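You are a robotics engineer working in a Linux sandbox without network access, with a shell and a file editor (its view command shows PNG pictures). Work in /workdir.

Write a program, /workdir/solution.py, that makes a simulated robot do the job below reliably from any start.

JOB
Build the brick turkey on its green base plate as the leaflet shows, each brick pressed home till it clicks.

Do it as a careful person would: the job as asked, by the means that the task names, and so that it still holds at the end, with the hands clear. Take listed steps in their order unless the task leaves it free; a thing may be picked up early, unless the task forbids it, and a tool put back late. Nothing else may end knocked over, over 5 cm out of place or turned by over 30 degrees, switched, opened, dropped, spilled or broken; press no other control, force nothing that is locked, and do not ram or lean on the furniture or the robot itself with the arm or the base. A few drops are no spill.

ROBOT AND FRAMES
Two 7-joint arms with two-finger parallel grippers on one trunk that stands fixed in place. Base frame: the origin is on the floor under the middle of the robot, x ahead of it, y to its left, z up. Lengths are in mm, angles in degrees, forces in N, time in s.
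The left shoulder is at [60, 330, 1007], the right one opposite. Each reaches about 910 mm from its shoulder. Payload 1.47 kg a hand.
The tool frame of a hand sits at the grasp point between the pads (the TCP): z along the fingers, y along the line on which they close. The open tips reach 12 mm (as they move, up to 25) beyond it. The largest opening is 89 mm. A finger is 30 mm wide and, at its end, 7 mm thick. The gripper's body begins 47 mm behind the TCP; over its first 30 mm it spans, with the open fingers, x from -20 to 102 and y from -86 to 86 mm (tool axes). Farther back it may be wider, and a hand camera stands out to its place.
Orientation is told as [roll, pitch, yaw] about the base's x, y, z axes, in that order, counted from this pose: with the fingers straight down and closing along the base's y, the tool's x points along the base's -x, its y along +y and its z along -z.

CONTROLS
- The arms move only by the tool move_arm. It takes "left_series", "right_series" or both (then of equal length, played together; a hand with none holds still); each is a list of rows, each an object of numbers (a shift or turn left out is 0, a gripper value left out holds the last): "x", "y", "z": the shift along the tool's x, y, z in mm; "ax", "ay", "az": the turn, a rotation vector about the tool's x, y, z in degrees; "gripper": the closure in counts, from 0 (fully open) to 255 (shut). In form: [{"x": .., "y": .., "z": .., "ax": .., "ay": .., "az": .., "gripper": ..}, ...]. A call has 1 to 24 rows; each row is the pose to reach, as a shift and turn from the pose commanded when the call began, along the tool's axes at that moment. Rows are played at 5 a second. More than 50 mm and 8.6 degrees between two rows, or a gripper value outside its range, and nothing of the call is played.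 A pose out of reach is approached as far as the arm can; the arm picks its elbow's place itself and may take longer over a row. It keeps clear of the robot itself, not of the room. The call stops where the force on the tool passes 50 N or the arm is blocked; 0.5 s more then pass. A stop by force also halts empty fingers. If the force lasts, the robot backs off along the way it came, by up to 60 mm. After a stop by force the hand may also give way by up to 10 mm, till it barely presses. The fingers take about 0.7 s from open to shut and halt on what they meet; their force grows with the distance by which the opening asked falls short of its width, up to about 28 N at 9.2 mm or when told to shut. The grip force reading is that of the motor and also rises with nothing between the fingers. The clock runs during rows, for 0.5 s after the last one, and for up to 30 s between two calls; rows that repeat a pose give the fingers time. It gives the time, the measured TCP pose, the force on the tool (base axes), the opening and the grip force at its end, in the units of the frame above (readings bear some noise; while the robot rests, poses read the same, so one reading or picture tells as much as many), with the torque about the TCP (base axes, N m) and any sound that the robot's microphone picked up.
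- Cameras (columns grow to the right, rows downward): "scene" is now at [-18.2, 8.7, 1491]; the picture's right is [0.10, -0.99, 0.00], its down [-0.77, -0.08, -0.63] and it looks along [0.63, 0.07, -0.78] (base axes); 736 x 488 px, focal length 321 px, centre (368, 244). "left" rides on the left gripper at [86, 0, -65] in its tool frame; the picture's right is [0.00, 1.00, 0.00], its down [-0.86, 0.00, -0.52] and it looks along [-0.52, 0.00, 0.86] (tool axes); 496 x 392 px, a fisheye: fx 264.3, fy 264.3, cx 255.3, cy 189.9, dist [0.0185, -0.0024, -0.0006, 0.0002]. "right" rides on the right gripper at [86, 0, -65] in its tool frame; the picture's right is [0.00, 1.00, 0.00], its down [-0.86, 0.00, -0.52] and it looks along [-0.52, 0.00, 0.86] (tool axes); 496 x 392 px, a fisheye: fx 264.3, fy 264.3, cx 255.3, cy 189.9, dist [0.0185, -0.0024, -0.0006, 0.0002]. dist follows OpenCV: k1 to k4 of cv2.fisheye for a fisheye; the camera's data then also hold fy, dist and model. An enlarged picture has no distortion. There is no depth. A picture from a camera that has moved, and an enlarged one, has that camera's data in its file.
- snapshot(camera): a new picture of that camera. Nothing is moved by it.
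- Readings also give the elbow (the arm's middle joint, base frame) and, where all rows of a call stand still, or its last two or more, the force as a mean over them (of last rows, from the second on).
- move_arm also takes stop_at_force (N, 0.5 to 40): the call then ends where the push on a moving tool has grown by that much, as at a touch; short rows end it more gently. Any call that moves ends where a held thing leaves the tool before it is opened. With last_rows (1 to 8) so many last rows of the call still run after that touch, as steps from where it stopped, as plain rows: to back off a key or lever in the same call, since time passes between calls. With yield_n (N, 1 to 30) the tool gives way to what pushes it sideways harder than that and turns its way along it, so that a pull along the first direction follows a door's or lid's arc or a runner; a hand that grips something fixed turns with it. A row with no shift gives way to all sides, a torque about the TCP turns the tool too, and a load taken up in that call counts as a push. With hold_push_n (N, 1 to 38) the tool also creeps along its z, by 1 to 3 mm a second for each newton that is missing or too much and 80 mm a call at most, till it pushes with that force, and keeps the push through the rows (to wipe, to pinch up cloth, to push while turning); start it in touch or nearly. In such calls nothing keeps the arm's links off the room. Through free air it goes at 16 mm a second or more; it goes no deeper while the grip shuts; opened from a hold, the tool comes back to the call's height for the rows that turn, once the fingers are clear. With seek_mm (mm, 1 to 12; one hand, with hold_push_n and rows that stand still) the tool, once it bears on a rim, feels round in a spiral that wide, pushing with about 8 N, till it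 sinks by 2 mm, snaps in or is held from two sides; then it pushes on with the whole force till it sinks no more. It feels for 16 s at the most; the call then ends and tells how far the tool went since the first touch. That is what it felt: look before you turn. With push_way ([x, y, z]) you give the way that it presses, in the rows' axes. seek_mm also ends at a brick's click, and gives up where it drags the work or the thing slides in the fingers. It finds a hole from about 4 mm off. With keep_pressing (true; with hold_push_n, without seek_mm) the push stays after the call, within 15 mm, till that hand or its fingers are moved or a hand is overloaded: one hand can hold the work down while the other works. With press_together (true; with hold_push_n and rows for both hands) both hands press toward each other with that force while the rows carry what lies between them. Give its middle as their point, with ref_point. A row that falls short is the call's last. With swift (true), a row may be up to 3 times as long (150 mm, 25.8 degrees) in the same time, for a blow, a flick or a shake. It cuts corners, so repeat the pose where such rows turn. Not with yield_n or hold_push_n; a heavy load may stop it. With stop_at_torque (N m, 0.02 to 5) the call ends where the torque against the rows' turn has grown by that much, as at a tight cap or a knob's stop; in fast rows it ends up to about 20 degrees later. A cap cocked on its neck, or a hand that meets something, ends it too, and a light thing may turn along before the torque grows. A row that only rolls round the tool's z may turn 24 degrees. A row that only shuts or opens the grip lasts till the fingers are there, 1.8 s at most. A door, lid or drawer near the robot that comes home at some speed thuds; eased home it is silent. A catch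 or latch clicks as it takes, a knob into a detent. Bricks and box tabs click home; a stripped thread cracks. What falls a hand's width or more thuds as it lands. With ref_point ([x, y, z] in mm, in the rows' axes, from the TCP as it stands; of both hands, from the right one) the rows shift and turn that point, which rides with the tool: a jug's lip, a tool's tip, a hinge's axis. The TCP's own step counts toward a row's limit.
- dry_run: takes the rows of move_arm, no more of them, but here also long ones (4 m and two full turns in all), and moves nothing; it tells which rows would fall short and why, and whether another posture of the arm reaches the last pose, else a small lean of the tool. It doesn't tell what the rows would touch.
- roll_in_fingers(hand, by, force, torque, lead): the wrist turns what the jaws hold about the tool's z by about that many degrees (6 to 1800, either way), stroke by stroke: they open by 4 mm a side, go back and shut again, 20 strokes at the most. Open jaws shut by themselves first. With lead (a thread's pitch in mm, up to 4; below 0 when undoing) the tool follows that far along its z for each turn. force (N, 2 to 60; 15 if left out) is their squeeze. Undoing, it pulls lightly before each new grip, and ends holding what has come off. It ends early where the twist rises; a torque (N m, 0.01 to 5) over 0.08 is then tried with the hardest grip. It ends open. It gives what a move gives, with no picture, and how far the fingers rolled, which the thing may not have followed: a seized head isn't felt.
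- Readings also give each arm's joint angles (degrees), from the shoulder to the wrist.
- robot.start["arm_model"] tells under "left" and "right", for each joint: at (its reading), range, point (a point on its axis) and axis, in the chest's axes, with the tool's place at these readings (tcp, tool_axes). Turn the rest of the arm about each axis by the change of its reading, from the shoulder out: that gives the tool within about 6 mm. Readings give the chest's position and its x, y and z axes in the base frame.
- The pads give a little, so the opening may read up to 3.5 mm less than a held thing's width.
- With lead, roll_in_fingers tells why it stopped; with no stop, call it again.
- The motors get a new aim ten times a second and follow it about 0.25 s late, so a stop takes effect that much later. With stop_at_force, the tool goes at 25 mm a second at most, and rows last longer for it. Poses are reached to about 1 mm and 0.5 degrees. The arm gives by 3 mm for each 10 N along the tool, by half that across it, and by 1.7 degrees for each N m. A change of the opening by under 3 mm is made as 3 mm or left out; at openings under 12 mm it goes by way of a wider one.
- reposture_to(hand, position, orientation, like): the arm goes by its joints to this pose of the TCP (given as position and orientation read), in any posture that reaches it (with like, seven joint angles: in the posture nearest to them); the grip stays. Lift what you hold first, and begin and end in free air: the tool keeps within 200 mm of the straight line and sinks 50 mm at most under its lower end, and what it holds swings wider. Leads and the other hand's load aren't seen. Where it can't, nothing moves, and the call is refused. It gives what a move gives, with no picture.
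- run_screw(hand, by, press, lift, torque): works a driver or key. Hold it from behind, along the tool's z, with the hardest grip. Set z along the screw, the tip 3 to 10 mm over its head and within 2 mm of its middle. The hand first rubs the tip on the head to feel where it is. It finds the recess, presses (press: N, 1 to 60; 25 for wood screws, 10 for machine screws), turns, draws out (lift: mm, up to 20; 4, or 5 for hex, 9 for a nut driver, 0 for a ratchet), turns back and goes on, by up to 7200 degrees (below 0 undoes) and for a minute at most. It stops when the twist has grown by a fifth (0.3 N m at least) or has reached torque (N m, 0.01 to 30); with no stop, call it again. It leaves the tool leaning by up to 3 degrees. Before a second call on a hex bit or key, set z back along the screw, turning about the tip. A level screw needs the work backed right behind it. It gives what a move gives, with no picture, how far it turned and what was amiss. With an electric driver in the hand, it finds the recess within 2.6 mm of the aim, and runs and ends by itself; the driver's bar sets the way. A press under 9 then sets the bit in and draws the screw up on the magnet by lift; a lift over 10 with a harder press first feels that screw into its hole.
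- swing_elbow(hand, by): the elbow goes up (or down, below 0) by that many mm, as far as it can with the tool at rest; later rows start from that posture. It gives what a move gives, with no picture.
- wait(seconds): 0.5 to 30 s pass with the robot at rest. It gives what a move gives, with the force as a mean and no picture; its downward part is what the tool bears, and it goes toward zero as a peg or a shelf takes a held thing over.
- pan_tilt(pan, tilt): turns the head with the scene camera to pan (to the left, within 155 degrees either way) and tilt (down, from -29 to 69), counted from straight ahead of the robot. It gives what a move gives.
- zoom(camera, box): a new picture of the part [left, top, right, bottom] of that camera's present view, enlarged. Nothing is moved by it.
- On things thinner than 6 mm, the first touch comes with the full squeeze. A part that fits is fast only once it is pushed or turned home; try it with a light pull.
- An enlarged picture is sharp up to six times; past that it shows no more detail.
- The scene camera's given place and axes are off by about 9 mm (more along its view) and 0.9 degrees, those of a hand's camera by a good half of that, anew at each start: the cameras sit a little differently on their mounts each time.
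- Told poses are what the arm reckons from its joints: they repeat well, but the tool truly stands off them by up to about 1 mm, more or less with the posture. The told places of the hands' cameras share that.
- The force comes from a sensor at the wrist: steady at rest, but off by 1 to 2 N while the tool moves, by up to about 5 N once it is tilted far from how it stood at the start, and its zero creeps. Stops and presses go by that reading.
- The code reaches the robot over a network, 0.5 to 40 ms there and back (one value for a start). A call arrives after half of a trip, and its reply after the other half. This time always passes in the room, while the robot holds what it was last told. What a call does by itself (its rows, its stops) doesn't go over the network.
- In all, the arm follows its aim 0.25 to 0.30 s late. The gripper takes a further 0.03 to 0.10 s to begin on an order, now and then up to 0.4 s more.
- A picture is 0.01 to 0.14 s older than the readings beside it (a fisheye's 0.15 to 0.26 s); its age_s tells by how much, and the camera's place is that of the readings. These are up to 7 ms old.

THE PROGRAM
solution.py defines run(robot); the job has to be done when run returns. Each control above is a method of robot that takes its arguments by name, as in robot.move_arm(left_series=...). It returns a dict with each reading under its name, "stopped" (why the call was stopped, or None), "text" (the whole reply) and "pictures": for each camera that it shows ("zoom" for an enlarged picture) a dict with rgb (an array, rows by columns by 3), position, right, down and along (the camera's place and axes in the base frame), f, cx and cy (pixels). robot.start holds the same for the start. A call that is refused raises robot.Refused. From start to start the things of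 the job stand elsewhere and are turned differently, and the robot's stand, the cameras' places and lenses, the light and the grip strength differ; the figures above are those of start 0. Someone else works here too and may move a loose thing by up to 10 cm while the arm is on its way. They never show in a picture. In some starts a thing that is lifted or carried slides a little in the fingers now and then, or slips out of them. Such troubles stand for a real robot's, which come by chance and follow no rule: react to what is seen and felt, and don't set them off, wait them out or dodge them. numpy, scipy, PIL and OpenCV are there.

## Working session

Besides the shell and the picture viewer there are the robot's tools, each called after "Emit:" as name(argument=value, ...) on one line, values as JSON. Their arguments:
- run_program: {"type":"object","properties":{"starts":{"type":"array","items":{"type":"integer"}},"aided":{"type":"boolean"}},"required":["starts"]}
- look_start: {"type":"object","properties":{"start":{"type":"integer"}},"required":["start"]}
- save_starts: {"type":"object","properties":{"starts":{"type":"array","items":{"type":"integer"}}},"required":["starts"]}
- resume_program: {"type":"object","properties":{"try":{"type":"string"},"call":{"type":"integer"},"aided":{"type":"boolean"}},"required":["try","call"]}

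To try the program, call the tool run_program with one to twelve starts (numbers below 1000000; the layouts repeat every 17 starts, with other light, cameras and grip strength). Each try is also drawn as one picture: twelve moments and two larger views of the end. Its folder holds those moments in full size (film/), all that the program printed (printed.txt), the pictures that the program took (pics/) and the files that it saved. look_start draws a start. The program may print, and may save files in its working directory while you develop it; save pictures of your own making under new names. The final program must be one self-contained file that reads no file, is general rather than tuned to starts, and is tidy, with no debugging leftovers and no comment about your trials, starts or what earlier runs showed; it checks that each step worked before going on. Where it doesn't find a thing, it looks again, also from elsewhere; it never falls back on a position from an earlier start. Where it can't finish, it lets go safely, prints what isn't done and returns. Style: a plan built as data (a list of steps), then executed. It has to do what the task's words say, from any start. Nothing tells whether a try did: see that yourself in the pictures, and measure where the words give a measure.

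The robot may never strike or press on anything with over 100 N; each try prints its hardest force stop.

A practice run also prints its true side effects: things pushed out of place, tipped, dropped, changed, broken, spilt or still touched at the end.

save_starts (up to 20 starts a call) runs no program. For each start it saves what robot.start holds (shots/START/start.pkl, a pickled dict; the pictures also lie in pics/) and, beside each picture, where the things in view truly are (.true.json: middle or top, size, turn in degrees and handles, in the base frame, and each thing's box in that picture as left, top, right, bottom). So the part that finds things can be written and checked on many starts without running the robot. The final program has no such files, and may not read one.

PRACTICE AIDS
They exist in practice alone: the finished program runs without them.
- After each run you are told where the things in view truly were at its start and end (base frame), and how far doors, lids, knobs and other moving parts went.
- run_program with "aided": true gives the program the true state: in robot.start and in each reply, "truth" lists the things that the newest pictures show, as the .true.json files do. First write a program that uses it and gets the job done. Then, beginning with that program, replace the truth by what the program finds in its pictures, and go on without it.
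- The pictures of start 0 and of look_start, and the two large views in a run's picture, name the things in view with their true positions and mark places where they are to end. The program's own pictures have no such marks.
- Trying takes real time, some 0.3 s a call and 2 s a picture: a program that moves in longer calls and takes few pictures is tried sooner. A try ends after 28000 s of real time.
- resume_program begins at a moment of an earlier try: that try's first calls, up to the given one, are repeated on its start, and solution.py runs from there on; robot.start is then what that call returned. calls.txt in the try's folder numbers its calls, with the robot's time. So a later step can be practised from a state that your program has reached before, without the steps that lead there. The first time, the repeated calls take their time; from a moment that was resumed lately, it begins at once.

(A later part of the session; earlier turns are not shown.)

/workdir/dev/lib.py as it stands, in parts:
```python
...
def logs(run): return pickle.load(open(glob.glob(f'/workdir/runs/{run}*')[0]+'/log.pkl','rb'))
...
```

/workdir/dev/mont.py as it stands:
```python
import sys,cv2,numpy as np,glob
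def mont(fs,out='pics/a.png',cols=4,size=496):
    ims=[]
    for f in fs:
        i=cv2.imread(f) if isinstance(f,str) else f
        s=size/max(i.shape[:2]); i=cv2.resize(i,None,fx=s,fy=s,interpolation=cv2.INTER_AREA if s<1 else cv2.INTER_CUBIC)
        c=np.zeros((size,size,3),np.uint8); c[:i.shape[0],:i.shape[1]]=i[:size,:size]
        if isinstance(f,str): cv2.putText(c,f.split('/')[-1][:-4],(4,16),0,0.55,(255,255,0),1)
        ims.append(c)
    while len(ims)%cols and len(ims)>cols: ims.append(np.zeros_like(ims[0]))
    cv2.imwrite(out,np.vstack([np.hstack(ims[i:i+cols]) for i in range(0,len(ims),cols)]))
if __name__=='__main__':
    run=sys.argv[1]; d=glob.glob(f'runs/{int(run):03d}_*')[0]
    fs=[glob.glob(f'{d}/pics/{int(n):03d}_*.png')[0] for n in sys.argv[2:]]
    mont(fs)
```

```bash
cd /workdir && grep -n "28.0" runs/015_start*/trace.txt | sed 's/stopped in row \([0-9]*\).*now/ROW\1/' | cut -c1-330; sed -n 151,200p runs/015_start5/trace.txt | sed 's/stopped in row \([0-9]*\).*/ROW\1/' | cut -c1-200
```

```text
runs/015_start0/trace.txt:53:[67 #42]    move l 1  [546.7, -67.7, 774.9] [0.4, -0.1, 40.8] F [0.1, 0.5, 0.1] w 63.6 28.0  
runs/015_start0/trace.txt:79:[101 #62]    move l 1  [622.0, 18.2, 803.6] [0.2, 0.4, 120.5] F [0.1, 0.6, 0.1] w 25.6 28.0  
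runs/015_start0/trace.txt:85:[105 #67]    move l 1  [622.8, 19.2, 792.3] [0.0, 1.1, 120.5] F [0.1, 0.5, 0.1] w 25.6 28.0  
runs/015_start0/trace.txt:91:[113 #72]    move l 16 {'stop_at_force': 28.0} [622.6, 20.4, 785.7] [-0.1, 1.5, 120.5] F [0.2, 0.6, 0.4] w 25.6 27.9 ROW16 lies on the row's line, as far along as t 
runs/015_start0/trace.txt:111:[130 #85]    move l 1  [530.8, 123.0, 775.6] [0.2, 0.1, -139.0] F [0.1, 0.5, 0.1] w 63.6 28.0  
runs/015_start0/trace.txt:127:[141 #97]    move l 1  [594.3, 3.6, 788.4] [0.1, -0.3, -150.1] F [-0.2, 0.2, 0.3] w 63.6 28.0  
runs/015_start0/trace.txt:130:[147 #99]    move l 16 {'stop_at_force': 28.0} [595.1, 2.9, 779.1] [0.5, 0.7, -150.1] F [-3.8, 3.0, 27.4] w 63.6 28.6  {'heard': 'click'}
runs/015_start0/trace.txt:148:[160 #111]    move l 1  [478.1, 48.0, 774.1] [0.1, -0.1, -80.1] F [0.0, 1.0, 0.2] w 63.6 28.0  
runs/015_start0/trace.txt:166:[175 #124]    move l 7 {'stop_at_force': 3} [566.7, -13.6, 784.9] [0.6, -1.1, -149.8] F [-0.2, 0.8, 0.8] w 63.6 28.0 ROW5 lies on the row's line, as far along as th 
runs/015_start0/trace.txt:167:[178 #125]    move l 16 {'stop_at_force': 28.0} [566.9, -12.9, 783.3] [0.7, -0.9, -149.6] F [0.1, 0.9, 1.1] w 63.6 27.5 ROW14 lies on the row's line, as far along as t 
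runs/015_start0/trace.txt:177:[184 #132]    move l 1  [566.6, -11.9, 786.3] [1.1, -1.0, -149.1] F [-0.5, 0.9, 0.1] w 63.6 28.0  
runs/015_start0/trace.txt:183:[191 #137]    move l 16 {'stop_at_force': 28.0} [567.7, -13.3, 779.9] [1.4, -0.4, -149.6] F [-0.4, 0.9, 0.8] w 63.6 27.6 ROW16 lies on the row's line, as far along as t 
runs/015_start0/trace.txt:191:[196 #142]    move l 11 {'stop_at_force': 3} [516.2, 138.1, 798.6] [1.4, 0.0, -112.6] F [-0.9, 1.0, 2.7] w 63.6 28.0 ROW2 lies on the row's line, as far along as th 
runs/015_start5/trace.txt:81:[103 #66]    move l 16 {'stop_at_force': 28.0} [521.6, -72.7, 785.9] [-1.6, 0.0, 7.2] F [0.0, 0.3, 1.3] w 25.6 26.8 ROW15 lies on the row's line, as far along as t 
runs/015_start5/trace.txt:120:[132 #93]    move l 16 {'stop_at_force': 28.0} [514.8, -38.9, 783.1] [-0.4, 0.7, 97.6] F [-0.3, -0.2, 0.9] w 63.6 27.0 ROW16 lies on the row's line, as far along as t 
runs/015_start5/trace.txt:131:[140 #100]    move l 16 {'stop_at_force': 28.0} [515.0, -39.2, 780.0] [-0.8, 2.1, 97.6] F [0.4, 0.1, 0.2] w 63.6 26.3 ROW16 lies on the row's line, as far along as t 
runs/015_start5/trace.txt:167:[168 #124]    move l 16 {'stop_at_force': 28.0} [509.0, -6.0, 779.6] [-1.1, 0.8, 97.1] F [0.3, -0.2, 0.3] w 63.6 27.1 ROW16 lies on the row's line, as far along as t 
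[153 #112]   held [ -0.5  -0.5 -27.5] yaw -90.1 tilt [ 0.2 -0. ] [45.1, 40.7, 18.4, 94.2, -16.4, 47.9, 9.8]
[153 #112] attach step 3 (brown 2x4 brick)
[155 #113]    move l 11  [508.9, -3.7, 818.6] [-0.2, 0.1, 97.5] F [0.2, -0.2, 0.0] w 63.6 26.3  
[156 #115]   spot brown 2x4 brick 1 ('0.88 0.94', [-1.3, 0.8, -0.0, -0.4, -0.0, 0.1], '[508.2  -3.4 791.1] yaw 7.6 tilt [-0.5 -0. ]')
[156 #115]   spot green base plate 3 ('0.85 0.87', [0.1, -0.4, 0.2, -0.6, -0.2, -0.0], '[513.5 -38.9 748.5] yaw 7.4 tilt [-0.8 -0.3]')
[156 #115]   in hand [  0.4   0.6 -27.4] yaw -89.9 tilt [0.2 0.4] rel [-0.51  3.28 36.75  0.27  0.29  0.17]
[158 #116]    move l 1  [509.9, -4.5, 819.4] [-0.2, 0.1, 97.5] F [0.3, 0.0, 0.0] w 63.6 26.7  
[160 #117]    move l 7 {'stop_at_force': 5.0} [509.2, -4.1, 789.2] [-0.6, 0.6, 97.0] F [0.2, -0.4, 0.0] w 63.6 26.9  
[160 #119]   spot brown 2x4 brick 1 ('0.71 0.60', [-0.2, -0.4, 0.5, 0.2, 0.2, 0.0], '[508.7  -4.5 762.3] yaw 7.1 tilt [-0.8 -0.3]')
[160 #119]   spot green base plate 3 ('0.80 0.82', [-0.0, -0.1, 0.2, 0.0, 0.0, 0.1], '[513.5 -38.9 748.6] yaw 7.5 tilt [-0.7 -0.3]')
[160 #119]   in hand [  0.1   0.9 -27.3] yaw -89.9 tilt [0.4 0.1] rel [-0.25  2.61  7.69 -0.07  0.04 -0.35]
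[162 #120]    move l 1  [510.1, -6.7, 787.8] [-0.6, 0.7, 97.6] F [0.3, -0.4, -0.2] w 63.6 27.3  
[162 #121]    move l 1  [509.9, -7.8, 788.9] [-0.6, 0.7, 97.5] F [0.3, 0.1, -0.3] w 63.6 27.1  
[163 #122]    move l 1  [509.6, -6.5, 788.8] [-1.1, 0.7, 97.0] F [0.2, -0.3, 0.1] w 63.6 27.0  
[163 #122]   BEFORE rel by reading [-0.01  0.3   6.85 -0.07 -0.46 -0.35]
[164 #123]    move l 7 {'stop_at_force': 3} [509.3, -6.6, 785.8] [-1.1, 0.8, 97.0] F [0.3, -0.3, 0.9] w 63.6 26.9 ROW5
[168 #124]    move l 16 {'stop_at_force': 28.0} [509.0, -6.0, 779.6] [-1.1, 0.8, 97.1] F [0.3, -0.2, 0.3] w 63.6 27.1 ROW16
[168 #124]   PRESSED click False
[169 #126]   spot brown 2x4 brick 1 None
[169 #126] SETBACK in measure the brown 2x4 brick isn't where it should be
[169 #126] empty
[170 #127]    move l 2  [508.2, -5.2, 829.2] [-1.0, 0.5, 97.1] F [0.5, -0.1, -0.9] w 63.6 26.3  
[170 #127] set_down
[174 #128]    move l 17  [399.0, -154.8, 795.8] [-0.4, -0.1, -145.1] F [0.6, -0.4, -0.8] w 63.6 26.7  
[176 #129]    move l 9 {'stop_at_force': 3} [399.0, -154.4, 779.8] [-0.7, 0.1, -145.1] F [0.5, -0.1, 0.1] w 63.6 26.8 ROW8
[178 #130]    move l 1  [399.0, -154.3, 779.8] [-0.3, -0.2, -145.1] F [0.1, -0.3, 0.3] w 73.6 0.0  
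[179 #131]    move l 2  [399.4, -154.7, 825.2] [-0.3, -0.2, -145.1] F [0.0, -0.3, 0.1] w 73.6 0.0  
[179 #131] survey
[183 #132]    move l 20  [388.9, 427.6, 956.8] [0.2, 0.0, 143.7] F [0.3, -0.4, 0.1] w 73.6 0.0  
[185 #133]    move l 6  [259.6, 499.6, 1001.1] [0.0, -0.3, 120.1] F [0.4, 0.1, 0.2] w 73.6 0.0  
[187 #136]   spot green base plate 3 ('0.70 0.79', [27.8, -26.3, 0.6, 0.3, -0.0, 125.0], '[ 424.8 -136.3  748.6] yaw 125.0 tilt [0.1 0.2]')
[187 #139]   base [ 424.8 -136.3  748.6] yaw 125.0 tilt [0.1 0.2] level 747.9999999999999
[187 #139]   loose brown 2x4 brick [ 420.1 -426.5  742.4] yaw 158.7 tilt [-0.  -0.7]
[187 #139]   loose orange 2x4 brick [ 374.7 -285.3  748.1] yaw 74.4 tilt [-0.  -0.3]
[187 #139]   loose yellow 2x4 brick [393.  351.3 748.4] yaw 89.7 tilt [ 0.6 -0.2]
[187 #139]   loose orange 2x4 brick [457.  208.4 748.2] yaw 88.4 tilt [ 0.2 -0.4]
[187 #139]   loose red 2x3 brick [360.3 164.2 749.4] yaw 102.4 tilt [ 2.9 -0.2]
[187 #139]   loose red 2x3 brick [ 498.6 -272.4  748.4] yaw 66.5 tilt [-0.7 -0.4]
[187 #139]   loose brown 2x4 brick [ 402.7 -156.4  748.9] yaw 124.5 tilt [-1.4 -0. ]
[187 #139]   loose brown 2x2 brick [484.2  98.4 748.4] yaw 90.2 tilt [ 0.5 -1. ]
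[187 #139]   loose yellow 2x3 plate [519.9 448.6 742.5] yaw 34.6 tilt [ 1.1 -0. ]
[187 #139]   loose red 2x2 brick [531.7 353.4 748.2] yaw 9.9 tilt [ 0.2 -0.6]
[187 #139]   loose yellow sloped brick [346.   14.  748.5] yaw 124.0 tilt [-0.4 -1.3]
[187 #139]   loose yellow sloped brick [626.1 160.8 748.6] yaw -80.0 tilt [ 0.7 -1.9]
[187 #139]   loose black round brick [433.1  81.3 748.3] yaw 15.9 tilt [ 0.1 -0.9]
[187 #139] do step 3 (brown 2x4 brick)
[187 #139] pick
[187 #139]   way right brown 2x4 brick [ 420.1 -426.5  742.4] yaw 158.7 tilt [-0.  -0.7] cost 292 opening 75.8
[196 #140]    move r 9  [419.8, -426.8, 815.7] [0.7, 0.3, -111.2] F [0.0, 0.4, -0.1] w 75.1 0.1  
[197 #142]   spot brown 2x4 brick 1 ('0.91 0.98', [-3.1, 3.5, 5.1, -0.3, 0.9, -0.3], '[ 417.  -423.   747.6] yaw 158.4 tilt [-0.3  0.2]')
```

```bash
cd /workdir && ls runs/015_start5; sed -n '60,70p;120,126p' runs/015_start5/calls.txt | cut -c1-600; cat runs/015_start5/printed.txt | head -20; grep -h heard -r runs/*/trace.txt runs/*/printed.txt | cut -c1-260 | head -20
```

```text
calls.txt
film
film.png
log.pkl
pics
printed.txt
solution.py
trace.txt
60 94.8 s move_arm
61 95.5 s move_arm
62 96.2 s move_arm
63 97.0 s move_arm
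64 97.7 s move_arm
65 99.3 s move_arm
66 102.9 s move_arm
67 103.9 s wait
68 103.9 s zoom
69 105.6 s move_arm
70 106.3 s move_arm
120 161.5 s move_arm
121 162.3 s move_arm
122 163.0 s move_arm
123 164.5 s move_arm
124 168.1 s move_arm
125 169.1 s wait
126 169.1 s zoom
[169 #126] step 3 (brown 2x4 brick): the brown 2x4 brick isn't where it should be
[208 #150] step 3 (brown 2x4 brick): the brown 2x4 brick met something on its way down
[244 #173] step 3 (brown 2x4 brick): the brown 2x4 brick met something on its way down
Not done: step 3 (brown 2x4 brick), step 4 (red 2x3 brick), step 4 (red 2x3 brick), step 5 (brown 2x4 brick), step 6 (orange 2x4 brick), step 6 (orange 2x4 brick), step 7 (yellow 2x4 brick), step 7 (yellow sloped brick), step 7 (yellow sloped brick), step 8 (red 2x2 brick), step 9 (yellow 2x3 plate), step 10 (brown 2x2 brick), step 11 (black round brick)
[95 #62]    move l 18 {'stop_at_force': 28.0} [520.6, -74.1, 785.9] [-0.4, -0.1, 8.0] F [-0.3, -0.1, 0.4] w 25.2 26.5 stopped in row 18 (left hand): the force on the tool changed by as much as was asked; the commanded pose now lies on the row's line, as far al
[124 #89]    move l 18 {'stop_at_force': 28.0} [514.8, -40.8, 779.4] [-0.1, 0.5, 97.3] F [0.7, -0.2, 1.5] w 63.6 26.9 stopped in row 18 (left hand): the force on the tool changed by as much as was asked; the commanded pose now lies on the row's line, as far al
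[147 #99]    move l 16 {'stop_at_force': 28.0} [595.1, 2.9, 779.1] [0.5, 0.7, -150.1] F [-3.8, 3.0, 27.4] w 63.6 28.6  {'heard': 'click'}
z t=43.2 p=[517.6, -40.4, 785.7] o=[-0.3, 0.3, -172.1] F=[-2.8, -1.9, 16.9] M=[-0.13, 0.14, 0.0] w=31.6 g=27.0 stop= {'heard': 'click'}
```

```bash
cd /workdir && sed -n 28,200p runs/015_start0/trace.txt | sed 's/stopped in row \([0-9]*\).*as far along as t/ROW\1/' | grep -v loose | cut -c1-190
```

```text
[45 #34] do step 2 (orange 2x4 plate)
[45 #34] relocate
[45 #34] pick
[45 #34]   way left brown 2x4 brick [545.9 -68.4 748. ] yaw 131.0 tilt [-0.6 -0. ] cost 201 opening 75.8
[59 #35]    move l 20  [563.8, 14.6, 836.7] [-0.2, 0.3, 48.1] F [-0.1, 0.1, 0.2] w 76.0 0.1  
[60 #36]    move l 4  [545.2, -67.7, 821.8] [-0.6, 0.2, 41.1] F [0.2, 0.3, 0.2] w 76.0 0.0  
[61 #38]   spot brown 2x4 brick 1 ('0.92 0.94', [1.1, 0.7, -0.9, 1.2, -0.3, 0.1], '[547.  -67.7 747.2] yaw 131.2 tilt [ 0.7 -0.4]')
[63 #39]    move l 1  [545.7, -68.5, 799.4] [0.0, 0.3, 41.2] F [-0.1, 0.4, 0.2] w 76.0 0.1  
[65 #40]    move l 5 {'stop_at_force': 5.0} [547.7, -68.3, 774.2] [-0.2, -0.1, 41.2] F [0.1, 0.4, 0.2] w 76.0 0.0  
[65 #41]    move l 1  [546.4, -67.6, 774.4] [0.2, -0.4, 40.7] F [0.2, 0.3, 0.1] w 76.0 0.0  
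[67 #42]    move l 1  [546.7, -67.7, 774.9] [0.4, -0.1, 40.8] F [0.1, 0.5, 0.1] w 63.6 28.0  
[67 #42]   held [  0.2  -0.4 -27.7] yaw 90.4 tilt [-0.4  0.1] [19.7, 47.4, 26.0, 85.0, -23.9, 53.5, -86.3]
[67 #42] set_down
[70 #43]    move l 10  [528.5, 124.2, 793.9] [0.3, -0.1, 40.8] F [-0.1, 0.3, 0.2] w 63.6 28.1  
[72 #44]    move l 9 {'stop_at_force': 3} [530.9, 123.5, 775.0] [0.4, -0.1, 40.8] F [0.2, 0.2, 0.2] w 63.6 27.6 ROW9h 
[73 #45]    move l 1  [530.9, 123.5, 775.0] [0.3, -0.1, 40.8] F [0.1, 0.2, 0.2] w 73.6 0.1  
[74 #46]    move l 2  [530.0, 124.3, 819.9] [0.3, -0.1, 40.8] F [-0.3, 0.4, -0.2] w 73.6 0.0  
[74 #46] touch
[77 #47]    move l 8  [668.6, 32.8, 812.4] [0.2, 0.0, 63.8] F [-0.3, 0.3, -0.2] w 0.0 22.7  
[80 #48]    move l 19 {'stop_at_force': 3} [669.0, 33.6, 782.6] [0.2, 0.0, 63.9] F [0.0, 0.3, 1.0] w 0.0 22.9 ROW13 
[83 #49]    move l 13 {'hold_push_n': 8} [608.5, -2.0, 782.5] [-0.6, -0.2, 64.0] F [1.8, 1.1, 8.0] w 0.0 22.0  
[84 #50]    move l 2  [606.1, -1.4, 836.1] [-0.4, 0.0, 63.9] F [0.1, 0.3, 0.0] w 88.8 0.1  
[85 #52]   spot green base plate 1 ('0.84 0.84', [-13.0, 4.7, -0.2, 0.3, 0.0, 1.3], '[595.1   3.  747.5] yaw 119.9 tilt [ 0.3 -0. ]')
[85 #52] pick
[85 #52]   way left orange 2x4 plate [461.5 248.9 748.1] yaw 170.5 tilt [ 0.2 -0.6] cost 120 opening 37.4
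[90 #53]    move l 16  [459.5, 248.9, 826.3] [-0.1, 0.5, 170.7] F [0.1, 0.4, 0.2] w 37.2 0.1  
[91 #55]   spot orange 2x4 plate 1 ('0.91 0.97', [0.6, 0.2, -1.0, 0.4, 1.1, 0.1], '[462.1 249.1 747.1] yaw 170.6 tilt [0.5 0.6]')
[92 #56]    move l 1  [462.1, 248.8, 804.3] [0.0, -0.2, 170.6] F [-0.3, 0.4, -0.2] w 37.2 0.1  
[93 #57]    move l 5 {'stop_at_force': 5.0} [462.4, 248.9, 779.4] [0.0, -0.3, 170.6] F [-0.1, 0.5, 0.2] w 37.2 0.0  
[94 #58]    move l 1  [462.2, 248.9, 779.5] [-0.1, 0.2, 170.6] F [-0.1, 0.2, 0.5] w 25.6 27.9  
[94 #58]   held [  0.3  -0.1 -32.4] yaw -0.0 tilt [ 0.1 -0.2] [5.1, 9.4, 6.1, 141.6, -2.3, 28.9, 3.8]
[94 #58] attach step 2 (orange 2x4 plate)
[98 #59]    move l 12  [624.0, 19.6, 803.8] [0.0, 0.0, 120.0] F [0.2, 0.7, -0.1] w 25.6 27.6  
[99 #61]   spot orange 2x4 plate 1 ('0.80 0.95', [0.3, -0.2, 0.9, 0.8, 0.0, -0.7], '[624.3  19.7 772.3] yaw 119.3 tilt [1.  0.2]')
[99 #61]   spot green base plate 1 ('0.81 0.85', [0.2, -0.4, 0.4, -0.1, 0.1, -0.0], '[595.2   2.6 747.9] yaw 119.9 tilt [0.3 0.1]')
[99 #61]   in hand [ -0.1  -0.5 -31.3] yaw -0.7 tilt [-0.3 -0.8] rel [ 0.41 -1.73 17.89 -0.23 -0.67 -0.64]
[101 #62]    move l 1  [622.0, 18.2, 803.6] [0.2, 0.4, 120.5] F [0.1, 0.6, 0.1] w 25.6 28.0  
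[102 #63]    move l 3 {'stop_at_force': 5.0} [622.0, 18.4, 792.8] [0.2, 0.4, 120.5] F [0.0, 0.4, 0.3] w 25.6 27.2  
[103 #65]   spot orange 2x4 plate 1 ('0.80 0.95', [-0.2, 0.0, -0.3, 0.1, 0.2, 0.2], '[622.3  18.3 761.2] yaw 120.0 tilt [0.6 0.4]')
[103 #65]   spot green base plate 1 ('0.81 0.87', [0.1, 0.0, -0.2, -0.1, -0.0, 0.0], '[595.3   2.6 747.7] yaw 120.0 tilt [0.2 0. ]')
[103 #65]   in hand [  0.   -0.3 -31.8] yaw -0.5 tilt [-0.2 -1.1] rel [ 0.17  0.78  7.04  0.09 -0.47  0.03]
[104 #66]    move l 1  [622.5, 19.4, 792.5] [0.0, 1.1, 120.5] F [-0.1, 0.7, 0.1] w 25.6 27.6  
[105 #67]    move l 1  [622.8, 19.2, 792.3] [0.0, 1.1, 120.5] F [0.1, 0.5, 0.1] w 25.6 28.0  
[106 #68]    move l 1  [622.1, 17.6, 793.0] [0.2, 0.5, 120.5] F [-0.4, 0.8, 0.3] w 25.6 27.9  
[107 #69]    move l 1  [623.6, 18.9, 792.6] [0.4, 0.9, 120.5] F [-0.2, 0.6, 0.2] w 25.6 28.4  
[108 #70]    move l 1  [622.0, 19.4, 792.2] [0.0, 1.0, 120.5] F [0.0, 0.6, 0.5] w 25.6 27.7  
[108 #70]   BEFORE rel by reading [ 0.7   0.17  6.25 -0.12  0.13  0.03]
[109 #71]    move l 7 {'stop_at_force': 3} [622.4, 19.4, 789.0] [-0.1, 1.1, 120.5] F [0.2, 0.5, 0.7] w 25.6 28.3 ROW5h 
[113 #72]    move l 16 {'stop_at_force': 28.0} [622.6, 20.4, 785.7] [-0.1, 1.5, 120.5] F [0.2, 0.6, 0.4] w 25.6 27.9 ROW16 
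[113 #72]   PRESSED click False
[114 #74]   spot orange 2x4 plate 1 ('0.78 0.92', [-1.0, 0.2, 0.5, 0.7, 0.3, 0.0], '[622.3  20.1 754.4] yaw 120.0 tilt [ 0.5 -0.1]')
[114 #74]   spot green base plate 1 ('0.82 0.90', [-0.5, 0.9, 0.3, 0.1, 0.0, 0.2], '[594.8   3.6 748.1] yaw 120.2 tilt [0.3 0.1]')
[114 #74]   in hand [  0.2  -0.7 -31.2] yaw -0.5 tilt [-0.1 -1.4] rel [ 0.47 -0.08 -0.16 -0.26 -0.01 -0.17]
[115 #75]    move l 1  [621.5, 21.0, 785.6] [0.2, 0.9, 120.5] F [0.1, 0.8, 0.2] w 33.6 0.1  
[115 #75] confirm step 2 (orange 2x4 plate)
[117 #76]    move l 1  [621.1, 20.4, 825.0] [0.2, 0.9, 120.5] F [0.0, 0.7, 0.1] w 33.6 0.0  
[118 #78]   spot orange 2x4 plate 1 ('0.90 0.99', [-0.5, 0.5, -0.8, -0.2, 0.0, 0.0], '[622.   20.1 753.8] yaw 120.2 tilt [0.2 0.1]')
[118 #78]   spot green base plate 1 ('0.83 0.84', [-0.3, 0.1, -0.5, -0.1, -0.0, -0.0], '[594.5   3.7 747.6] yaw 120.2 tilt [0.3 0.1]')
[118 #78]   measured [ 0.43 -0.02 -0.31  0.1   0.09  0.05]
[118 #78]   attached [17.0, 42.3, 15.9, 81.7, -12.0, 56.9, -24.1]
[118 #78] do step 3 (brown 2x4 brick)
[118 #78] pick
[118 #78]   way left brown 2x4 brick [530.  124.  747.7] yaw 131.0 tilt [0. 0.] cost 98 opening 75.8
[123 #79]    move l 17  [530.8, 123.4, 821.3] [0.1, 0.2, -138.8] F [-0.2, 0.5, 0.0] w 75.6 0.1  
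[124 #81]   spot brown 2x4 brick 1 ('0.87 0.90', [0.4, -0.2, -0.5, 0.0, 0.0, 0.1], '[530.4 123.8 747.2] yaw 131.1 tilt [0. 0.]')
[125 #82]    move l 1  [530.2, 124.1, 800.0] [0.0, 0.2, -138.8] F [0.1, 0.9, 0.1] w 75.6 0.1  
[127 #83]    move l 6 {'stop_at_force': 5.0} [530.1, 124.5, 774.2] [-0.3, -0.2, -138.8] F [0.1, 0.8, 0.2] w 75.6 0.1  
[128 #84]    move l 1  [530.1, 123.4, 775.7] [0.0, 0.2, -138.8] F [0.0, 0.5, 0.2] w 75.6 0.1  
[130 #85]    move l 1  [530.8, 123.0, 775.6] [0.2, 0.1, -139.0] F [0.1, 0.5, 0.1] w 63.6 28.0  
[130 #85]   held [ -0.2  -1.  -28.4] yaw -89.9 tilt [-0.2 -0.1] [25.3, 24.9, -1.5, 118.5, 1.1, 36.5, 64.0]
[130 #85] attach step 3 (brown 2x4 brick)
[132 #86]    move l 9  [592.1, 1.6, 807.0] [-0.2, 0.4, -150.1] F [-0.2, 0.6, 0.0] w 63.6 27.6  
[133 #88]   spot brown 2x4 brick 1 ('0.84 0.85', [-0.4, -0.4, 0.5, 0.1, -0.1, -0.1], '[591.5   2.3 779.1] yaw 120.0 tilt [ 0.6 -0.2]')
[133 #88]   spot green base plate 2 ('0.87 0.95', [-0.2, 0.1, 0.0, -0.2, -0.1, -0.0], '[594.3   3.8 747.6] yaw 120.1 tilt [ 0. -0.]')
[133 #88]   in hand [  0.4  -0.8 -28.1] yaw -89.9 tilt [-0.2  0.1] rel [ 0.07  3.21 25.09 -0.42 -0.4  -0.19]
[134 #89]    move l 1  [593.3, 1.7, 806.2] [0.1, -0.3, -149.6] F [-0.1, 0.7, 0.0] w 63.6 27.8  
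[136 #90]    move l 4 {'stop_at_force': 5.0} [592.3, 2.6, 789.4] [0.3, 0.2, -150.1] F [0.1, 0.6, 0.2] w 63.6 27.6  
[137 #92]   spot brown 2x4 brick 1 ('0.83 0.86', [-0.2, -0.2, 0.4, 0.0, -0.1, 0.0], '[591.5   2.8 761.7] yaw 120.0 tilt [ 0.1 -0.3]')
[137 #92]   spot green base plate 2 ('0.85 0.94', [-0.2, -0.1, 0.3, 0.0, 0.0, -0.0], '[594.1   3.7 747.9] yaw 120.1 tilt [0. 0.]')
[137 #92]   in hand [  0.5  -0.7 -27.8] yaw -89.9 tilt [-0.2  0.1] rel [ 0.47  2.68  7.35 -0.34  0.11 -0.13]
[138 #93]    move l 1  [595.5, 3.6, 788.8] [0.1, -0.3, -150.1] F [-0.1, 0.4, 0.1] w 63.6 27.4  
[139 #94]    move l 1  [594.3, 3.8, 788.4] [0.1, -0.3, -150.1] F [0.0, 0.4, 0.2] w 63.6 28.3  
[140 #95]    move l 1  [595.2, 3.8, 789.6] [0.8, 0.0, -149.6] F [-0.1, 0.6, 0.4] w 63.6 27.8  
[140 #96]    move l 1  [595.4, 2.9, 788.4] [0.1, -0.3, -150.1] F [-0.2, 0.5, 0.1] w 63.6 27.8  
[141 #97]    move l 1  [594.3, 3.6, 788.4] [0.1, -0.3, -150.1] F [-0.2, 0.2, 0.3] w 63.6 28.0  
[141 #97]   BEFORE rel by reading [ 0.46  0.56  6.26  0.16 -0.09 -0.13]
[143 #98]    move l 7 {'stop_at_force': 3} [595.1, 3.3, 785.2] [0.2, -0.2, -150.1] F [0.0, 0.7, 0.4] w 63.6 27.6 ROW6h 
[147 #99]    move l 16 {'stop_at_force': 28.0} [595.1, 2.9, 779.1] [0.5, 0.7, -150.1] F [-3.8, 3.0, 27.4] w 63.6 28.6  {'heard': 'click'}
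[147 #99]   PRESSED click True
[148 #101]   spot brown 2x4 brick 1 None
[148 #101] SETBACK in measure the brown 2x4 brick isn't where it should be
[150 #102]    move l 1  [594.5, 3.4, 779.1] [0.4, 0.6, -150.1] F [-0.2, 0.6, 0.2] w 71.5 0.0  
[150 #102] confirm step 3 (brown 2x4 brick)
[150 #103]    move l 1  [589.8, 7.2, 797.9] [0.0, -0.1, -150.1] F [-0.2, 0.9, 0.3] w 71.5 0.0  
[152 #105]   spot brown 2x4 brick 1 ('0.73 0.67', [-0.4, 0.1, -0.4, 0.2, -0.3, -0.0], '[593.7   3.8 753.9] yaw 120.1 tilt [ 0.2 -0.3]')
[152 #105]   spot green base plate 2 ('0.85 0.93', [-0.3, 0.2, -0.2, -0.0, -0.0, -0.1], '[593.8   3.9 747.7] yaw 120.0 tilt [0. 0.]')
[152 #105]   measured [-0.05  0.16 -0.18 -0.37 -0.    0.11]
[152 #105]   attached [30.1, 40.0, 1.6, 88.5, -1.3, 51.5, 62.0]
[152 #105] do step 3 (brown 2x4 brick)
[152 #105] pick
[152 #105]   way left brown 2x4 brick [477.5  48.1 748.5] yaw -170.2 tilt [-1.3 -0.9] cost 158 opening 75.8
[155 #106]    move l 13  [476.8, 48.5, 821.4] [0.6, -1.4, -80.1] F [-0.3, 0.6, 0.2] w 75.6 0.0  
[156 #108]   spot brown 2x4 brick 1 ('0.89 0.98', [1.1, -0.1, -1.4, 1.3, 0.8, 0.3], '[478.7  48.  747.1] yaw -169.8 tilt [-0.  -0.1]')
[157 #109]    move l 1  [479.5, 47.6, 799.9] [0.1, -0.1, -79.6] F [0.0, 1.1, 0.0] w 75.6 0.1  
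[159 #110]    move l 6 {'stop_at_force': 5.0} [478.2, 48.0, 774.0] [0.1, -0.1, -80.1] F [0.0, 0.7, 0.1] w 75.6 0.1  
[160 #111]    move l 1  [478.1, 48.0, 774.1] [0.1, -0.1, -80.1] F [0.0, 1.0, 0.2] w 63.6 28.0  
[160 #111]   held [  0.1   0.5 -27. ] yaw -89.7 tilt [-0.1  0.1] [43.1, 24.0, -9.2, 120.8, 6.4, 35.6, 129.4]
[160 #111] attach step 3 (brown 2x4 brick)
[164 #112]    move l 14  [563.7, -12.4, 817.7] [-0.2, -0.3, -150.0] F [-0.1, 0.6, -0.2] w 63.6 27.6  
[165 #114]   spot brown 2x4 brick 1 ('0.85 0.89', [-0.6, 0.9, 0.7, 0.1, -0.2, -0.2], '[563.1 -12.  791.4] yaw 120.1 tilt [0.3 0.1]')
[165 #114]   spot green base plate 3 ('0.86 0.91', [0.2, -0.2, -0.0, -0.0, 0.0, 0.0], '[594.    3.7 747.7] yaw 120.0 tilt [0. 0.]')
[165 #114]   in hand [  0.2  -0.6 -26.6] yaw -89.9 tilt [-0.2  0.3] rel [ 1.94  2.62 37.29 -0.05 -0.26  0.02]
[166 #115]    move l 1  [565.2, -14.4, 817.9] [-0.1, -0.2, -150.0] F [0.1, 0.7, 0.1] w 63.6 28.3  
[168 #116]    move l 7 {'stop_at_force': 5.0} [564.5, -13.8, 788.1] [0.3, -0.4, -150.0] F [0.0, 0.9, 0.3] w 63.6 28.1  
[169 #118]   spot brown 2x4 brick 1 ('0.69 0.59', [0.7, 0.7, 0.9, 0.3, 0.0, -0.4], '[564.6 -12.8 762.3] yaw 119.6 tilt [0.1 0. ]')
[169 #118]   spot green base plate 3 ('0.83 0.79', [0.0, 0.3, -0.1, -0.0, 0.1, -0.0], '[594.    4.  747.6] yaw 120.0 tilt [0.  0.1]')
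[169 #118]   in hand [ -0.8  -1.  -26.1] yaw -90.4 tilt [-0.5  0.5] rel [ 0.2   1.89  8.3  -0.13 -0.07 -0.4 ]
[170 #119]    move l 1  [566.5, -12.2, 786.2] [0.3, -0.5, -150.0] F [0.2, 0.7, 0.3] w 63.6 27.3  
[171 #120]    move l 1  [566.6, -13.2, 787.8] [0.8, -0.7, -149.3] F [0.0, 0.5, 0.2] w 63.6 27.6  
[172 #121]    move l 1  [565.5, -13.6, 786.4] [0.3, -0.4, -149.8] F [-0.2, 0.8, 0.2] w 63.6 27.4  
[173 #122]    move l 1  [566.4, -12.2, 786.3] [0.3, -0.5, -149.3] F [0.1, 0.6, 0.2] w 63.6 27.4  
[174 #123]    move l 1  [566.5, -13.5, 786.9] [0.6, -1.2, -149.8] F [-0.3, 0.7, 0.3] w 63.6 28.7  
[174 #123]   BEFORE rel by reading [-0.63  0.32  6.8   0.57  0.13 -0.2 ]
[175 #124]    move l 7 {'stop_at_force': 3} [566.7, -13.6, 784.9] [0.6, -1.1, -149.8] F [-0.2, 0.8, 0.8] w 63.6 28.0 ROW5h 
[178 #125]    move l 16 {'stop_at_force': 28.0} [566.9, -12.9, 783.3] [0.7, -0.9, -149.6] F [0.1, 0.9, 1.1] w 63.6 27.5 ROW14 
[178 #125]   PRESSED click False
[179 #127]   spot brown 2x4 brick 1 ('0.66 0.58', [-1.0, -0.2, 0.7, 0.6, 0.4, 0.2], '[565.9 -12.3 757.9] yaw 120.2 tilt [0.2 0.6]')
[179 #127]   spot green base plate 3 ('0.84 0.86', [-0.3, 0.2, 0.2, -0.0, 0.0, 0.5], '[593.8   4.2 747.8] yaw 120.5 tilt [-0.   0.1]')
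[179 #127]   in hand [  0.1  -1.4 -25.7] yaw -90.2 tilt [-1.2  0.4] rel [ 0.02  0.4   3.65  0.33 -0.49 -0.29]
[181 #128]    move l 1  [566.4, -12.0, 786.2] [1.3, -0.6, -149.6] F [0.1, 0.9, 0.2] w 63.6 27.2  
[182 #130]   spot brown 2x4 brick 1 ('0.72 0.59', [0.4, -0.6, 1.1, 0.0, -0.3, 0.2], '[566.1 -12.  761.6] yaw 120.4 tilt [-0.2 -0.1]')
[182 #130]   spot green base plate 3 ('0.84 0.83', [0.3, -0.2, -0.0, 0.0, 0.0, 0.0], '[594.1   4.  747.8] yaw 120.5 tilt [-0.   0.1]')
[182 #130]   in hand [ -0.1  -0.9 -25.4] yaw -90.0 tilt [-1.1  0.6] rel [ 0.44  0.3   7.35 -0.1   0.26 -0.1 ]
[183 #131]    move l 1  [567.4, -12.6, 786.4] [0.9, -0.4, -149.6] F [0.0, 0.6, 0.7] w 63.6 27.5  
[184 #132]    move l 1  [566.6, -11.9, 786.3] [1.1, -1.0, -149.1] F [-0.5, 0.9, 0.1] w 63.6 28.0  
[184 #133]    move l 1  [567.5, -13.0, 786.3] [0.6, -0.8, -149.6] F [0.2, 0.7, 0.4] w 63.6 28.2  
[185 #134]    move l 1  [566.5, -12.0, 786.7] [1.3, -0.6, -149.6] F [0.1, 0.8, 0.3] w 63.6 27.9  
[186 #135]    move l 1  [568.0, -13.0, 786.7] [1.3, -0.6, -149.6] F [0.0, 0.5, 0.2] w 63.6 28.1  
[186 #135]   BEFORE rel by reading [-1.06 -0.67  7.05 -0.1   0.26 -0.1 ]
[188 #136]    move l 7 {'stop_at_force': 3} [567.4, -12.9, 782.8] [1.3, -0.6, -149.6] F [-0.2, 0.9, 0.9] w 63.6 27.4 ROW5h 
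[191 #137]    move l 16 {'stop_at_force': 28.0} [567.7, -13.3, 779.9] [1.4, -0.4, -149.6] F [-0.4, 0.9, 0.8] w 63.6 27.6 ROW16 
[191 #137]   PRESSED click False
[192 #139]   spot brown 2x4 brick 1 None
[192 #139] SETBACK in measure the brown 2x4 brick isn't where it should be
[192 #139] empty
[193 #140]    move l 2  [565.9, -12.6, 829.0] [1.1, -1.0, -149.6] F [-0.3, 0.8, -0.7] w 63.6 27.6  
[193 #140] set_down
[195 #141]    move l 7  [516.4, 137.8, 798.2] [1.9, 0.2, -112.7] F [-1.5, 1.2, 7.7] w 63.6 28.1  
[196 #142]    move l 11 {'stop_at_force': 3} [516.2, 138.1, 798.6] [1.4, 0.0, -112.6] F [-0.9, 1.0, 2.7] w 63.6 28.0 ROW2h 
[197 #143]    move l 1  [515.6, 138.4, 797.8] [1.2, -0.6, -112.6] F [-0.1, 0.6, 0.2] w 73.6 0.3  
[198 #144]    move l 2  [515.9, 138.7, 843.3] [1.3, -0.6, -112.6] F [-0.2, 0.6, 0.1] w 73.6 0.1  
[198 #144] survey
[202 #145]    move l 16  [259.7, 499.5, 999.7] [-0.2, 0.2, 120.0] F [-0.1, 0.8, 0.2] w 73.6 0.1  
[204 #148]   spot green base plate 3 None
[204 #148] SETBACK in survey the base plate isn't in view
[204 #148] empty
[204 #148] survey
[204 #150]   spot green base plate 3 None
```

```bash
cd /workdir && grep -h heard runs/*/trace.txt | sed 's/stopped in row \([0-9]*\).*as far along as t/ROW\1/' | cut -c1-260; cat > dev/t_truth.py <<'E'
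from lib import *
L=logs(sys.argv[1])
for l in L:
    if l['n']>=int(sys.argv[2]) and l['truth']:
        print(l['n'],l['tag'])
        for t in l['truth']:
            if 'leaflet' in t['name']: continue
            print('   ',t['name'],t['centre'],t['foot_top_z'],t['yaw'],t['tilt'],{k:v for k,v in t.items() if k not in('name','centre','foot_top_z','yaw','tilt','box','size')})
E
cd dev; python3 t_truth.py 015_start5 60 | head -90 | cut -c1-250
```

```text
[95 #62]    move l 18 {'stop_at_force': 28.0} [520.6, -74.1, 785.9] [-0.4, -0.1, 8.0] F [-0.3, -0.1, 0.4] w 25.2 26.5 ROW18 {'heard': 'click'}
[124 #89]    move l 18 {'stop_at_force': 28.0} [514.8, -40.8, 779.4] [-0.1, 0.5, 97.3] F [0.7, -0.2, 1.5] w 63.6 26.9 ROW18 {'heard': 'click'}
[147 #99]    move l 16 {'stop_at_force': 28.0} [595.1, 2.9, 779.1] [0.5, 0.7, -150.1] F [-3.8, 3.0, 27.4] w 63.6 28.6  {'heard': 'click'}
68 attach
    green base plate [517.0, -42.0, 754.0] [748.0, 760.0] -172.0 1 {}
    orange two-by-four building plate [522.0, -73.0, 760.0] [755.0, 766.0] 8.0 1 {}
    brown two-by-four brick [360.0, -195.0, 760.0] [748.0, 771.0] 29.0 0 {}
    brown two-by-four brick [417.0, -423.0, 760.0] [748.0, 771.0] -22.0 0 {}
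    red two-by-three brick [499.0, -272.0, 760.0] [748.0, 771.0] -113.0 0 {}
    red two-by-three brick [362.0, 163.0, 760.0] [748.0, 771.0] 101.0 0 {}
    brown two-by-four brick [482.0, -150.0, 760.0] [748.0, 771.0] 110.0 0 {}
    orange two-by-four brick [375.0, -285.0, 760.0] [748.0, 771.0] -106.0 0 {}
    orange two-by-four brick [458.0, 208.0, 760.0] [748.0, 771.0] 88.0 0 {}
    yellow two-by-four brick [394.0, 350.0, 760.0] [748.0, 771.0] 89.0 0 {}
    yellow two-by-two sloped brick [346.0, 14.0, 760.0] [748.0, 771.0] 124.0 0 {}
    yellow two-by-two sloped brick [626.0, 160.0, 760.0] [748.0, 771.0] -81.0 0 {}
    red two-by-two brick [532.0, 352.0, 760.0] [748.0, 771.0] 10.0 0 {}
    yellow two-by-three building plate [522.0, 448.0, 745.0] [740.0, 751.0] -146.0 0 {}
    brown two-by-two brick [484.0, 98.0, 760.0] [748.0, 771.0] 90.0 0 {}
    black round brick [433.0, 81.0, 760.0] [748.0, 771.0] -75.0 0 {}
72 confirm
    green base plate [516.0, -38.0, 753.0] [748.0, 759.0] -172.0 0 {}
    orange two-by-four building plate [520.0, -70.0, 760.0] [754.0, 766.0] 8.0 1 {}
    brown two-by-four brick [360.0, -195.0, 760.0] [748.0, 771.0] 29.0 0 {}
    brown two-by-four brick [417.0, -423.0, 760.0] [748.0, 771.0] -22.0 0 {}
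    red two-by-three brick [499.0, -272.0, 760.0] [748.0, 771.0] -113.0 0 {}
    red two-by-three brick [362.0, 163.0, 760.0] [748.0, 771.0] 101.0 0 {}
    brown two-by-four brick [482.0, -150.0, 760.0] [748.0, 771.0] 110.0 0 {}
    orange two-by-four brick [375.0, -285.0, 760.0] [748.0, 771.0] -106.0 0 {}
    orange two-by-four brick [458.0, 208.0, 760.0] [748.0, 771.0] 88.0 0 {}
    yellow two-by-four brick [394.0, 350.0, 760.0] [748.0, 771.0] 89.0 0 {}
    yellow two-by-two sloped brick [346.0, 14.0, 760.0] [748.0, 771.0] 124.0 0 {}
    yellow two-by-two sloped brick [626.0, 160.0, 760.0] [748.0, 771.0] -81.0 0 {}
    red two-by-two brick [532.0, 352.0, 760.0] [748.0, 771.0] 10.0 0 {}
    yellow two-by-three building plate [522.0, 448.0, 745.0] [740.0, 751.0] -146.0 0 {}
    brown two-by-two brick [484.0, 98.0, 760.0] [748.0, 771.0] 90.0 0 {}
    black round brick [433.0, 81.0, 760.0] [748.0, 771.0] -75.0 0 {}
75 pick
    green base plate [516.0, -38.0, 753.0] [748.0, 759.0] -172.0 0 {}
    orange two-by-four building plate [520.0, -70.0, 760.0] [754.0, 766.0] 8.0 1 {}
    brown two-by-four brick [360.0, -195.0, 760.0] [748.0, 771.0] 29.0 0 {}
    brown two-by-four brick [417.0, -423.0, 760.0] [748.0, 771.0] -22.0 0 {}
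    red two-by-three brick [499.0, -272.0, 760.0] [748.0, 771.0] -113.0 0 {}
    red two-by-three brick [362.0, 163.0, 760.0] [748.0, 771.0] 101.0 0 {}
    brown two-by-four brick [482.0, -150.0, 760.0] [748.0, 771.0] 110.0 0 {}
    orange two-by-four brick [375.0, -285.0, 760.0] [748.0, 771.0] -106.0 0 {}
    orange two-by-four brick [458.0, 208.0, 760.0] [748.0, 771.0] 88.0 0 {}
    yellow two-by-four brick [394.0, 350.0, 760.0] [748.0, 771.0] 89.0 0 {}
    yellow two-by-two sloped brick [346.0, 14.0, 760.0] [748.0, 771.0] 124.0 0 {}
    yellow two-by-two sloped brick [626.0, 160.0, 760.0] [748.0, 771.0] -81.0 0 {}
    red two-by-two brick [532.0, 352.0, 760.0] [748.0, 771.0] 10.0 0 {}
    yellow two-by-three building plate [522.0, 448.0, 745.0] [740.0, 751.0] -146.0 0 {}
    brown two-by-two brick [484.0, 98.0, 760.0] [748.0, 771.0] 90.0 0 {}
    black round brick [433.0, 81.0, 760.0] [748.0, 771.0] -75.0 0 {}
82 attach
    green base plate [516.0, -38.0, 753.0] [748.0, 759.0] -172.0 0 {}
    orange two-by-four building plate [520.0, -70.0, 760.0] [754.0, 766.0] 8.0 1 {}
    brown two-by-four brick [360.0, -195.0, 760.0] [748.0, 771.0] 29.0 0 {}
    brown two-by-four brick [417.0, -423.0, 760.0] [748.0, 771.0] -22.0 0 {}
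    red two-by-three brick [499.0, -272.0, 760.0] [748.0, 771.0] -113.0 0 {}
    red two-by-three brick [362.0, 163.0, 760.0] [748.0, 771.0] 101.0 0 {}
    brown two-by-four brick [515.0, -35.0, 791.0] [779.0, 803.0] -173.0 0 {}
    orange two-by-four brick [375.0, -285.0, 760.0] [748.0, 771.0] -106.0 0 {}
    orange two-by-four brick [458.0, 208.0, 760.0] [748.0, 771.0] 88.0 0 {}
    yellow two-by-four brick [394.0, 350.0, 760.0] [748.0, 771.0] 89.0 0 {}
    yellow two-by-two sloped brick [346.0, 14.0, 760.0] [748.0, 771.0] 124.0 0 {}
    yellow two-by-two sloped brick [626.0, 160.0, 760.0] [748.0, 771.0] -81.0 0 {}
    red two-by-two brick [532.0, 352.0, 760.0] [748.0, 771.0] 10.0 0 {}
    yellow two-by-three building plate [522.0, 448.0, 745.0] [740.0, 751.0] -146.0 0 {}
    brown two-by-two brick [484.0, 98.0, 760.0] [748.0, 771.0] 90.0 0 {}
    black round brick [433.0, 81.0, 760.0] [748.0, 771.0] -75.0 0 {}
86 attach
    green base plate [516.0, -38.0, 753.0] [748.0, 759.0] -172.0 0 {}
    orange two-by-four building plate [520.0, -70.0, 760.0] [754.0, 766.0] 8.0 1 {}
    brown two-by-four brick [360.0, -195.0, 760.0] [748.0, 771.0] 29.0 0 {}
    brown two-by-four brick [417.0, -423.0, 760.0] [748.0, 771.0] -22.0 0 {}
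    red two-by-three brick [499.0, -272.0, 760.0] [748.0, 771.0] -113.0 0 {}
    red two-by-three brick [362.0, 163.0, 760.0] [748.0, 771.0] 101.0 0 {}
    brown two-by-four brick [516.0, -36.0, 774.0] [762.0, 785.0] -172.0 0 {}
    orange two-by-four brick [375.0, -285.0, 760.0] [748.0, 771.0] -106.0 0 {}
    orange two-by-four brick [458.0, 208.0, 760.0] [748.0, 771.0] 88.0 0 {}
    yellow two-by-four brick [394.0, 350.0, 760.0] [748.0, 771.0] 89.0 0 {}
    yellow two-by-two sloped brick [346.0, 14.0, 760.0] [748.0, 771.0] 124.0 0 {}
    yellow two-by-two sloped brick [626.0, 160.0, 760.0] [748.0, 771.0] -81.0 0 {}
    red two-by-two brick [532.0, 352.0, 760.0] [748.0, 771.0] 10.0 0 {}
    yellow two-by-three building plate [522.0, 448.0, 745.0] [740.0, 751.0] -146.0 0 {}
    brown two-by-two brick [484.0, 98.0, 760.0] [748.0, 771.0] 90.0 0 {}
    black round brick [433.0, 81.0, 760.0] [748.0, 771.0] -75.0 0 {}
95 attach
    green base plate [516.0, -38.0, 753.0] [748.0, 759.0] -172.0 0 {}
    orange two-by-four building plate [520.0, -70.0, 760.0] [754.0, 766.0] 8.0 1 {}
    brown two-by-four brick [360.0, -195.0, 760.0] [748.0, 771.0] 29.0 0 {}
    brown two-by-four brick [417.0, -423.0, 760.0] [748.0, 771.0] -22.0 0 {}Traceback (most recent call last):
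  File "/workdir/dev/t_truth.py", line 8, in <module>
    print('   ',t['name'],t['centre'],t['foot_top_z'],t['yaw'],t['tilt'],{k:v for k,v in t.items() if k not in('name','centre','foot_top_z','yaw','tilt','box','size')})
    ~~~~~^^^^^^^^^^^^^^^^^^^^^^^^^^^^^^^^^^^^^^^^^^^^^^^^^^^^^^^^^^^^^^^^^^^^^^^^^^^^^^^^^^^^^^^^^^^^^^^^^^^^^^^^^^^^^^^^^^^^^^^^^^^^^^^^^^^^^^^^^^^^^^^^^^^^^^^^^^^^^^^
BrokenPipeError: [Errno 32] Broken pipe
```

```bash
cd /workdir && ls runs; d=$(grep -l "95 #62" runs/*/trace.txt | head -3); echo $d; for f in $(grep -l "heard" runs/01[34]*/trace.txt); do echo $f; grep -n -B9 -A6 heard $f | sed 's/stopped in row \([0-9]*\).*as far along as t/ROW\1/' | cut -c1-190; grep -A14 "def press" $(dirname $f)/solution.py | head -16; done
```

```text
002_start1
003_start0
004_start0
005_start0
006_start0
007_start0
008_start5
009_start5
010_start5
011_start1
011_start14
011_start15
011_start9
012_start0
012_start2
013_start5
014_start5
015_start0
015_start5
015_start7
runs/014_start5/trace.txt
runs/014_start5/trace.txt
65-[86 #54]    move l 1  [520.7, -73.5, 804.7] [0.1, 0.2, 7.9] F [0.0, -0.3, -0.1] w 25.2 27.1  
66-[87 #55]    move l 3 {'stop_at_force': 5.0} [520.9, -73.2, 793.7] [0.1, 0.2, 7.9] F [0.2, -0.4, -0.4] w 25.2 26.6  
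67-[88 #57]   spot green base plate 1 ('0.85 0.92', [-0.3, -0.2, -0.0, -0.0, -0.0, 0.0], '[515.8 -41.3 747.7] yaw 8.0 tilt [ 0.1 -0.1]')
68-[88 #57]   in hand [ -0.2   0.4 -32.3] yaw 0.2 tilt [ 0.1 -0.4] rel [ 0.25  0.1   7.56  0.16 -0.02  0.01]
69-[89 #58]    move l 1  [520.8, -73.5, 792.9] [0.1, 0.2, 7.9] F [0.4, 0.0, -0.5] w 25.2 26.9  
70-[90 #59]    move l 6 {'stop_at_force': 3} [520.9, -73.4, 789.6] [0.1, 0.2, 7.9] F [0.2, -0.1, 0.1] w 25.2 26.7 ROW5h 
71-[90 #59]   TOUCH rel by reading [ 0.22 -0.01  3.16  0.16 -0.02  0.01]
72-[91 #61]   spot green base plate 1 ('0.86 0.93', [-0.4, 0.2, 0.0, -0.0, -0.0, -0.1], '[515.4 -41.2 747.8] yaw 8.0 tilt [ 0.  -0.2]')
73-[91 #61]   in hand [ -0.4   0.6 -32.3] yaw 0.1 tilt [ 0.1 -0.4] rel [ 0.54  0.04  3.19  0.14 -0.03  0.09]
74:[95 #62]    move l 18 {'stop_at_force': 28.0} [520.6, -74.1, 785.9] [-0.4, -0.1, 8.0] F [-0.3, -0.1, 0.4] w 25.2 26.5 ROW18 {'heard': 'click'}
75-[95 #62]   PRESSED click True rel by reading [ 0.3  -0.9  -0.52 -0.36 -0.33  0.19]
76-[96 #64]   spot green base plate 1 ('0.86 0.94', [-1.3, -0.4, 0.3, -0.0, 0.1, 0.1], '[514.1 -41.6 748. ] yaw 8.0 tilt [ 0.  -0.1]')
77-[96 #64]   in hand [  0.1   0.6 -31.5] yaw 0.1 tilt [ 0.4 -0.4] rel [ 0.64 -0.03 -0.37 -0.02 -0.44  0.03]
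78-[98 #65]    move l 1  [519.3, -73.5, 785.6] [-0.1, -0.1, 7.8] F [0.0, -0.4, 0.0] w 32.8 0.1  
79-[98 #66]    move l 2  [519.1, -73.7, 830.4] [-0.1, -0.2, 7.8] F [0.2, 0.0, 0.0] w 32.8 0.0  
80-[98 #66]   attached [12.7, 41.6, 37.2, 89.7, -28.3, 58.2, -114.2]
--
99-[114 #81]   in hand [ -0.8   0.6 -26.8] yaw -89.6 tilt [-0.1  0.2] rel [-0.23  2.38  6.52  0.1   0.15 -0.12]
100-[115 #82]    move l 1  [515.6, -41.0, 787.9] [0.1, -0.3, 97.3] F [0.2, -0.1, 0.1] w 63.6 26.8  
101-[116 #83]    move l 1  [514.0, -40.7, 787.4] [-0.4, -0.2, 97.8] F [-0.1, -0.1, 0.1] w 63.6 27.2  
102-[117 #84]    move l 1  [515.0, -41.2, 788.8] [0.1, -0.3, 97.3] F [0.0, -0.3, -0.1] w 63.6 26.6  
103-[117 #85]    move l 1  [514.9, -40.4, 787.5] [0.3, 0.2, 97.2] F [0.0, -0.2, -0.1] w 63.6 27.1  
104-[119 #86]    move l 6 {'stop_at_force': 3} [515.3, -40.4, 784.4] [0.2, 0.2, 97.2] F [0.1, -0.1, 0.1] w 63.6 26.6 ROW5h 
105-[119 #86]   TOUCH rel by reading [ 0.28  0.06  3.23 -0.4   0.16 -0.23]
106-[120 #88]   spot green base plate 2 ('0.85 0.96', [0.2, -0.0, -0.3, -0.1, 0.0, -0.3], '[514.6 -41.5 747.6] yaw 7.5 tilt [-0.1 -0. ]')
107-[120 #88]   in hand [ -0.7   0.8 -27.1] yaw -89.4 tilt [0.1 0.2] rel [-0.12  0.1   3.27 -0.32  0.34  0.39]
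108:[124 #89]    move l 18 {'stop_at_force': 28.0} [514.8, -40.8, 779.4] [-0.1, 0.5, 97.3] F [0.7, -0.2, 1.5] w 63.6 26.9 ROW18 {'heard': 'click'}
109-[124 #89]   PRESSED click True rel by reading [-0.52 -0.27 -1.73 -0.62  0.04  0.39]
110-[125 #91] SETBACK in sight_held the brown 2x4 brick isn't in the fingers as it was
111-Traceback (most recent call last):
112-  File "solution.py", line 1272, in run
113-    try: _run(Proxy(robot))
114-         ~~~~^^^^^^^^^^^^^^
    def press(self, arm, force):
        """Pushes down till the force is reached, slanting toward the shoulder, since the arm
        gives way outward. Returns whether a click was heard."""
        start = arm.hand
        inward = -heading(arm.polar(start)[1])
        goal = pose(np.r_[PRESS_SLANT * inward, -1] * (force / ARM_STIFFNESS + 8)) @ start
        arm.play(line(start, goal, 1.5), stop_at_force=force)
        return "click" in str(arm.readings.get("heard"))

    def attach(self, arm, step):
        bench = self.bench
        clear = max(bench.top - (bench.base @ step.place)[2, 3], STUD_H) + 14
        arm.travel(self.over(arm, step, clear, 2.5))
        self.sight_held(arm, step, 24)
        arm.move(self.over(arm, step, clear, 2.5))
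--
```

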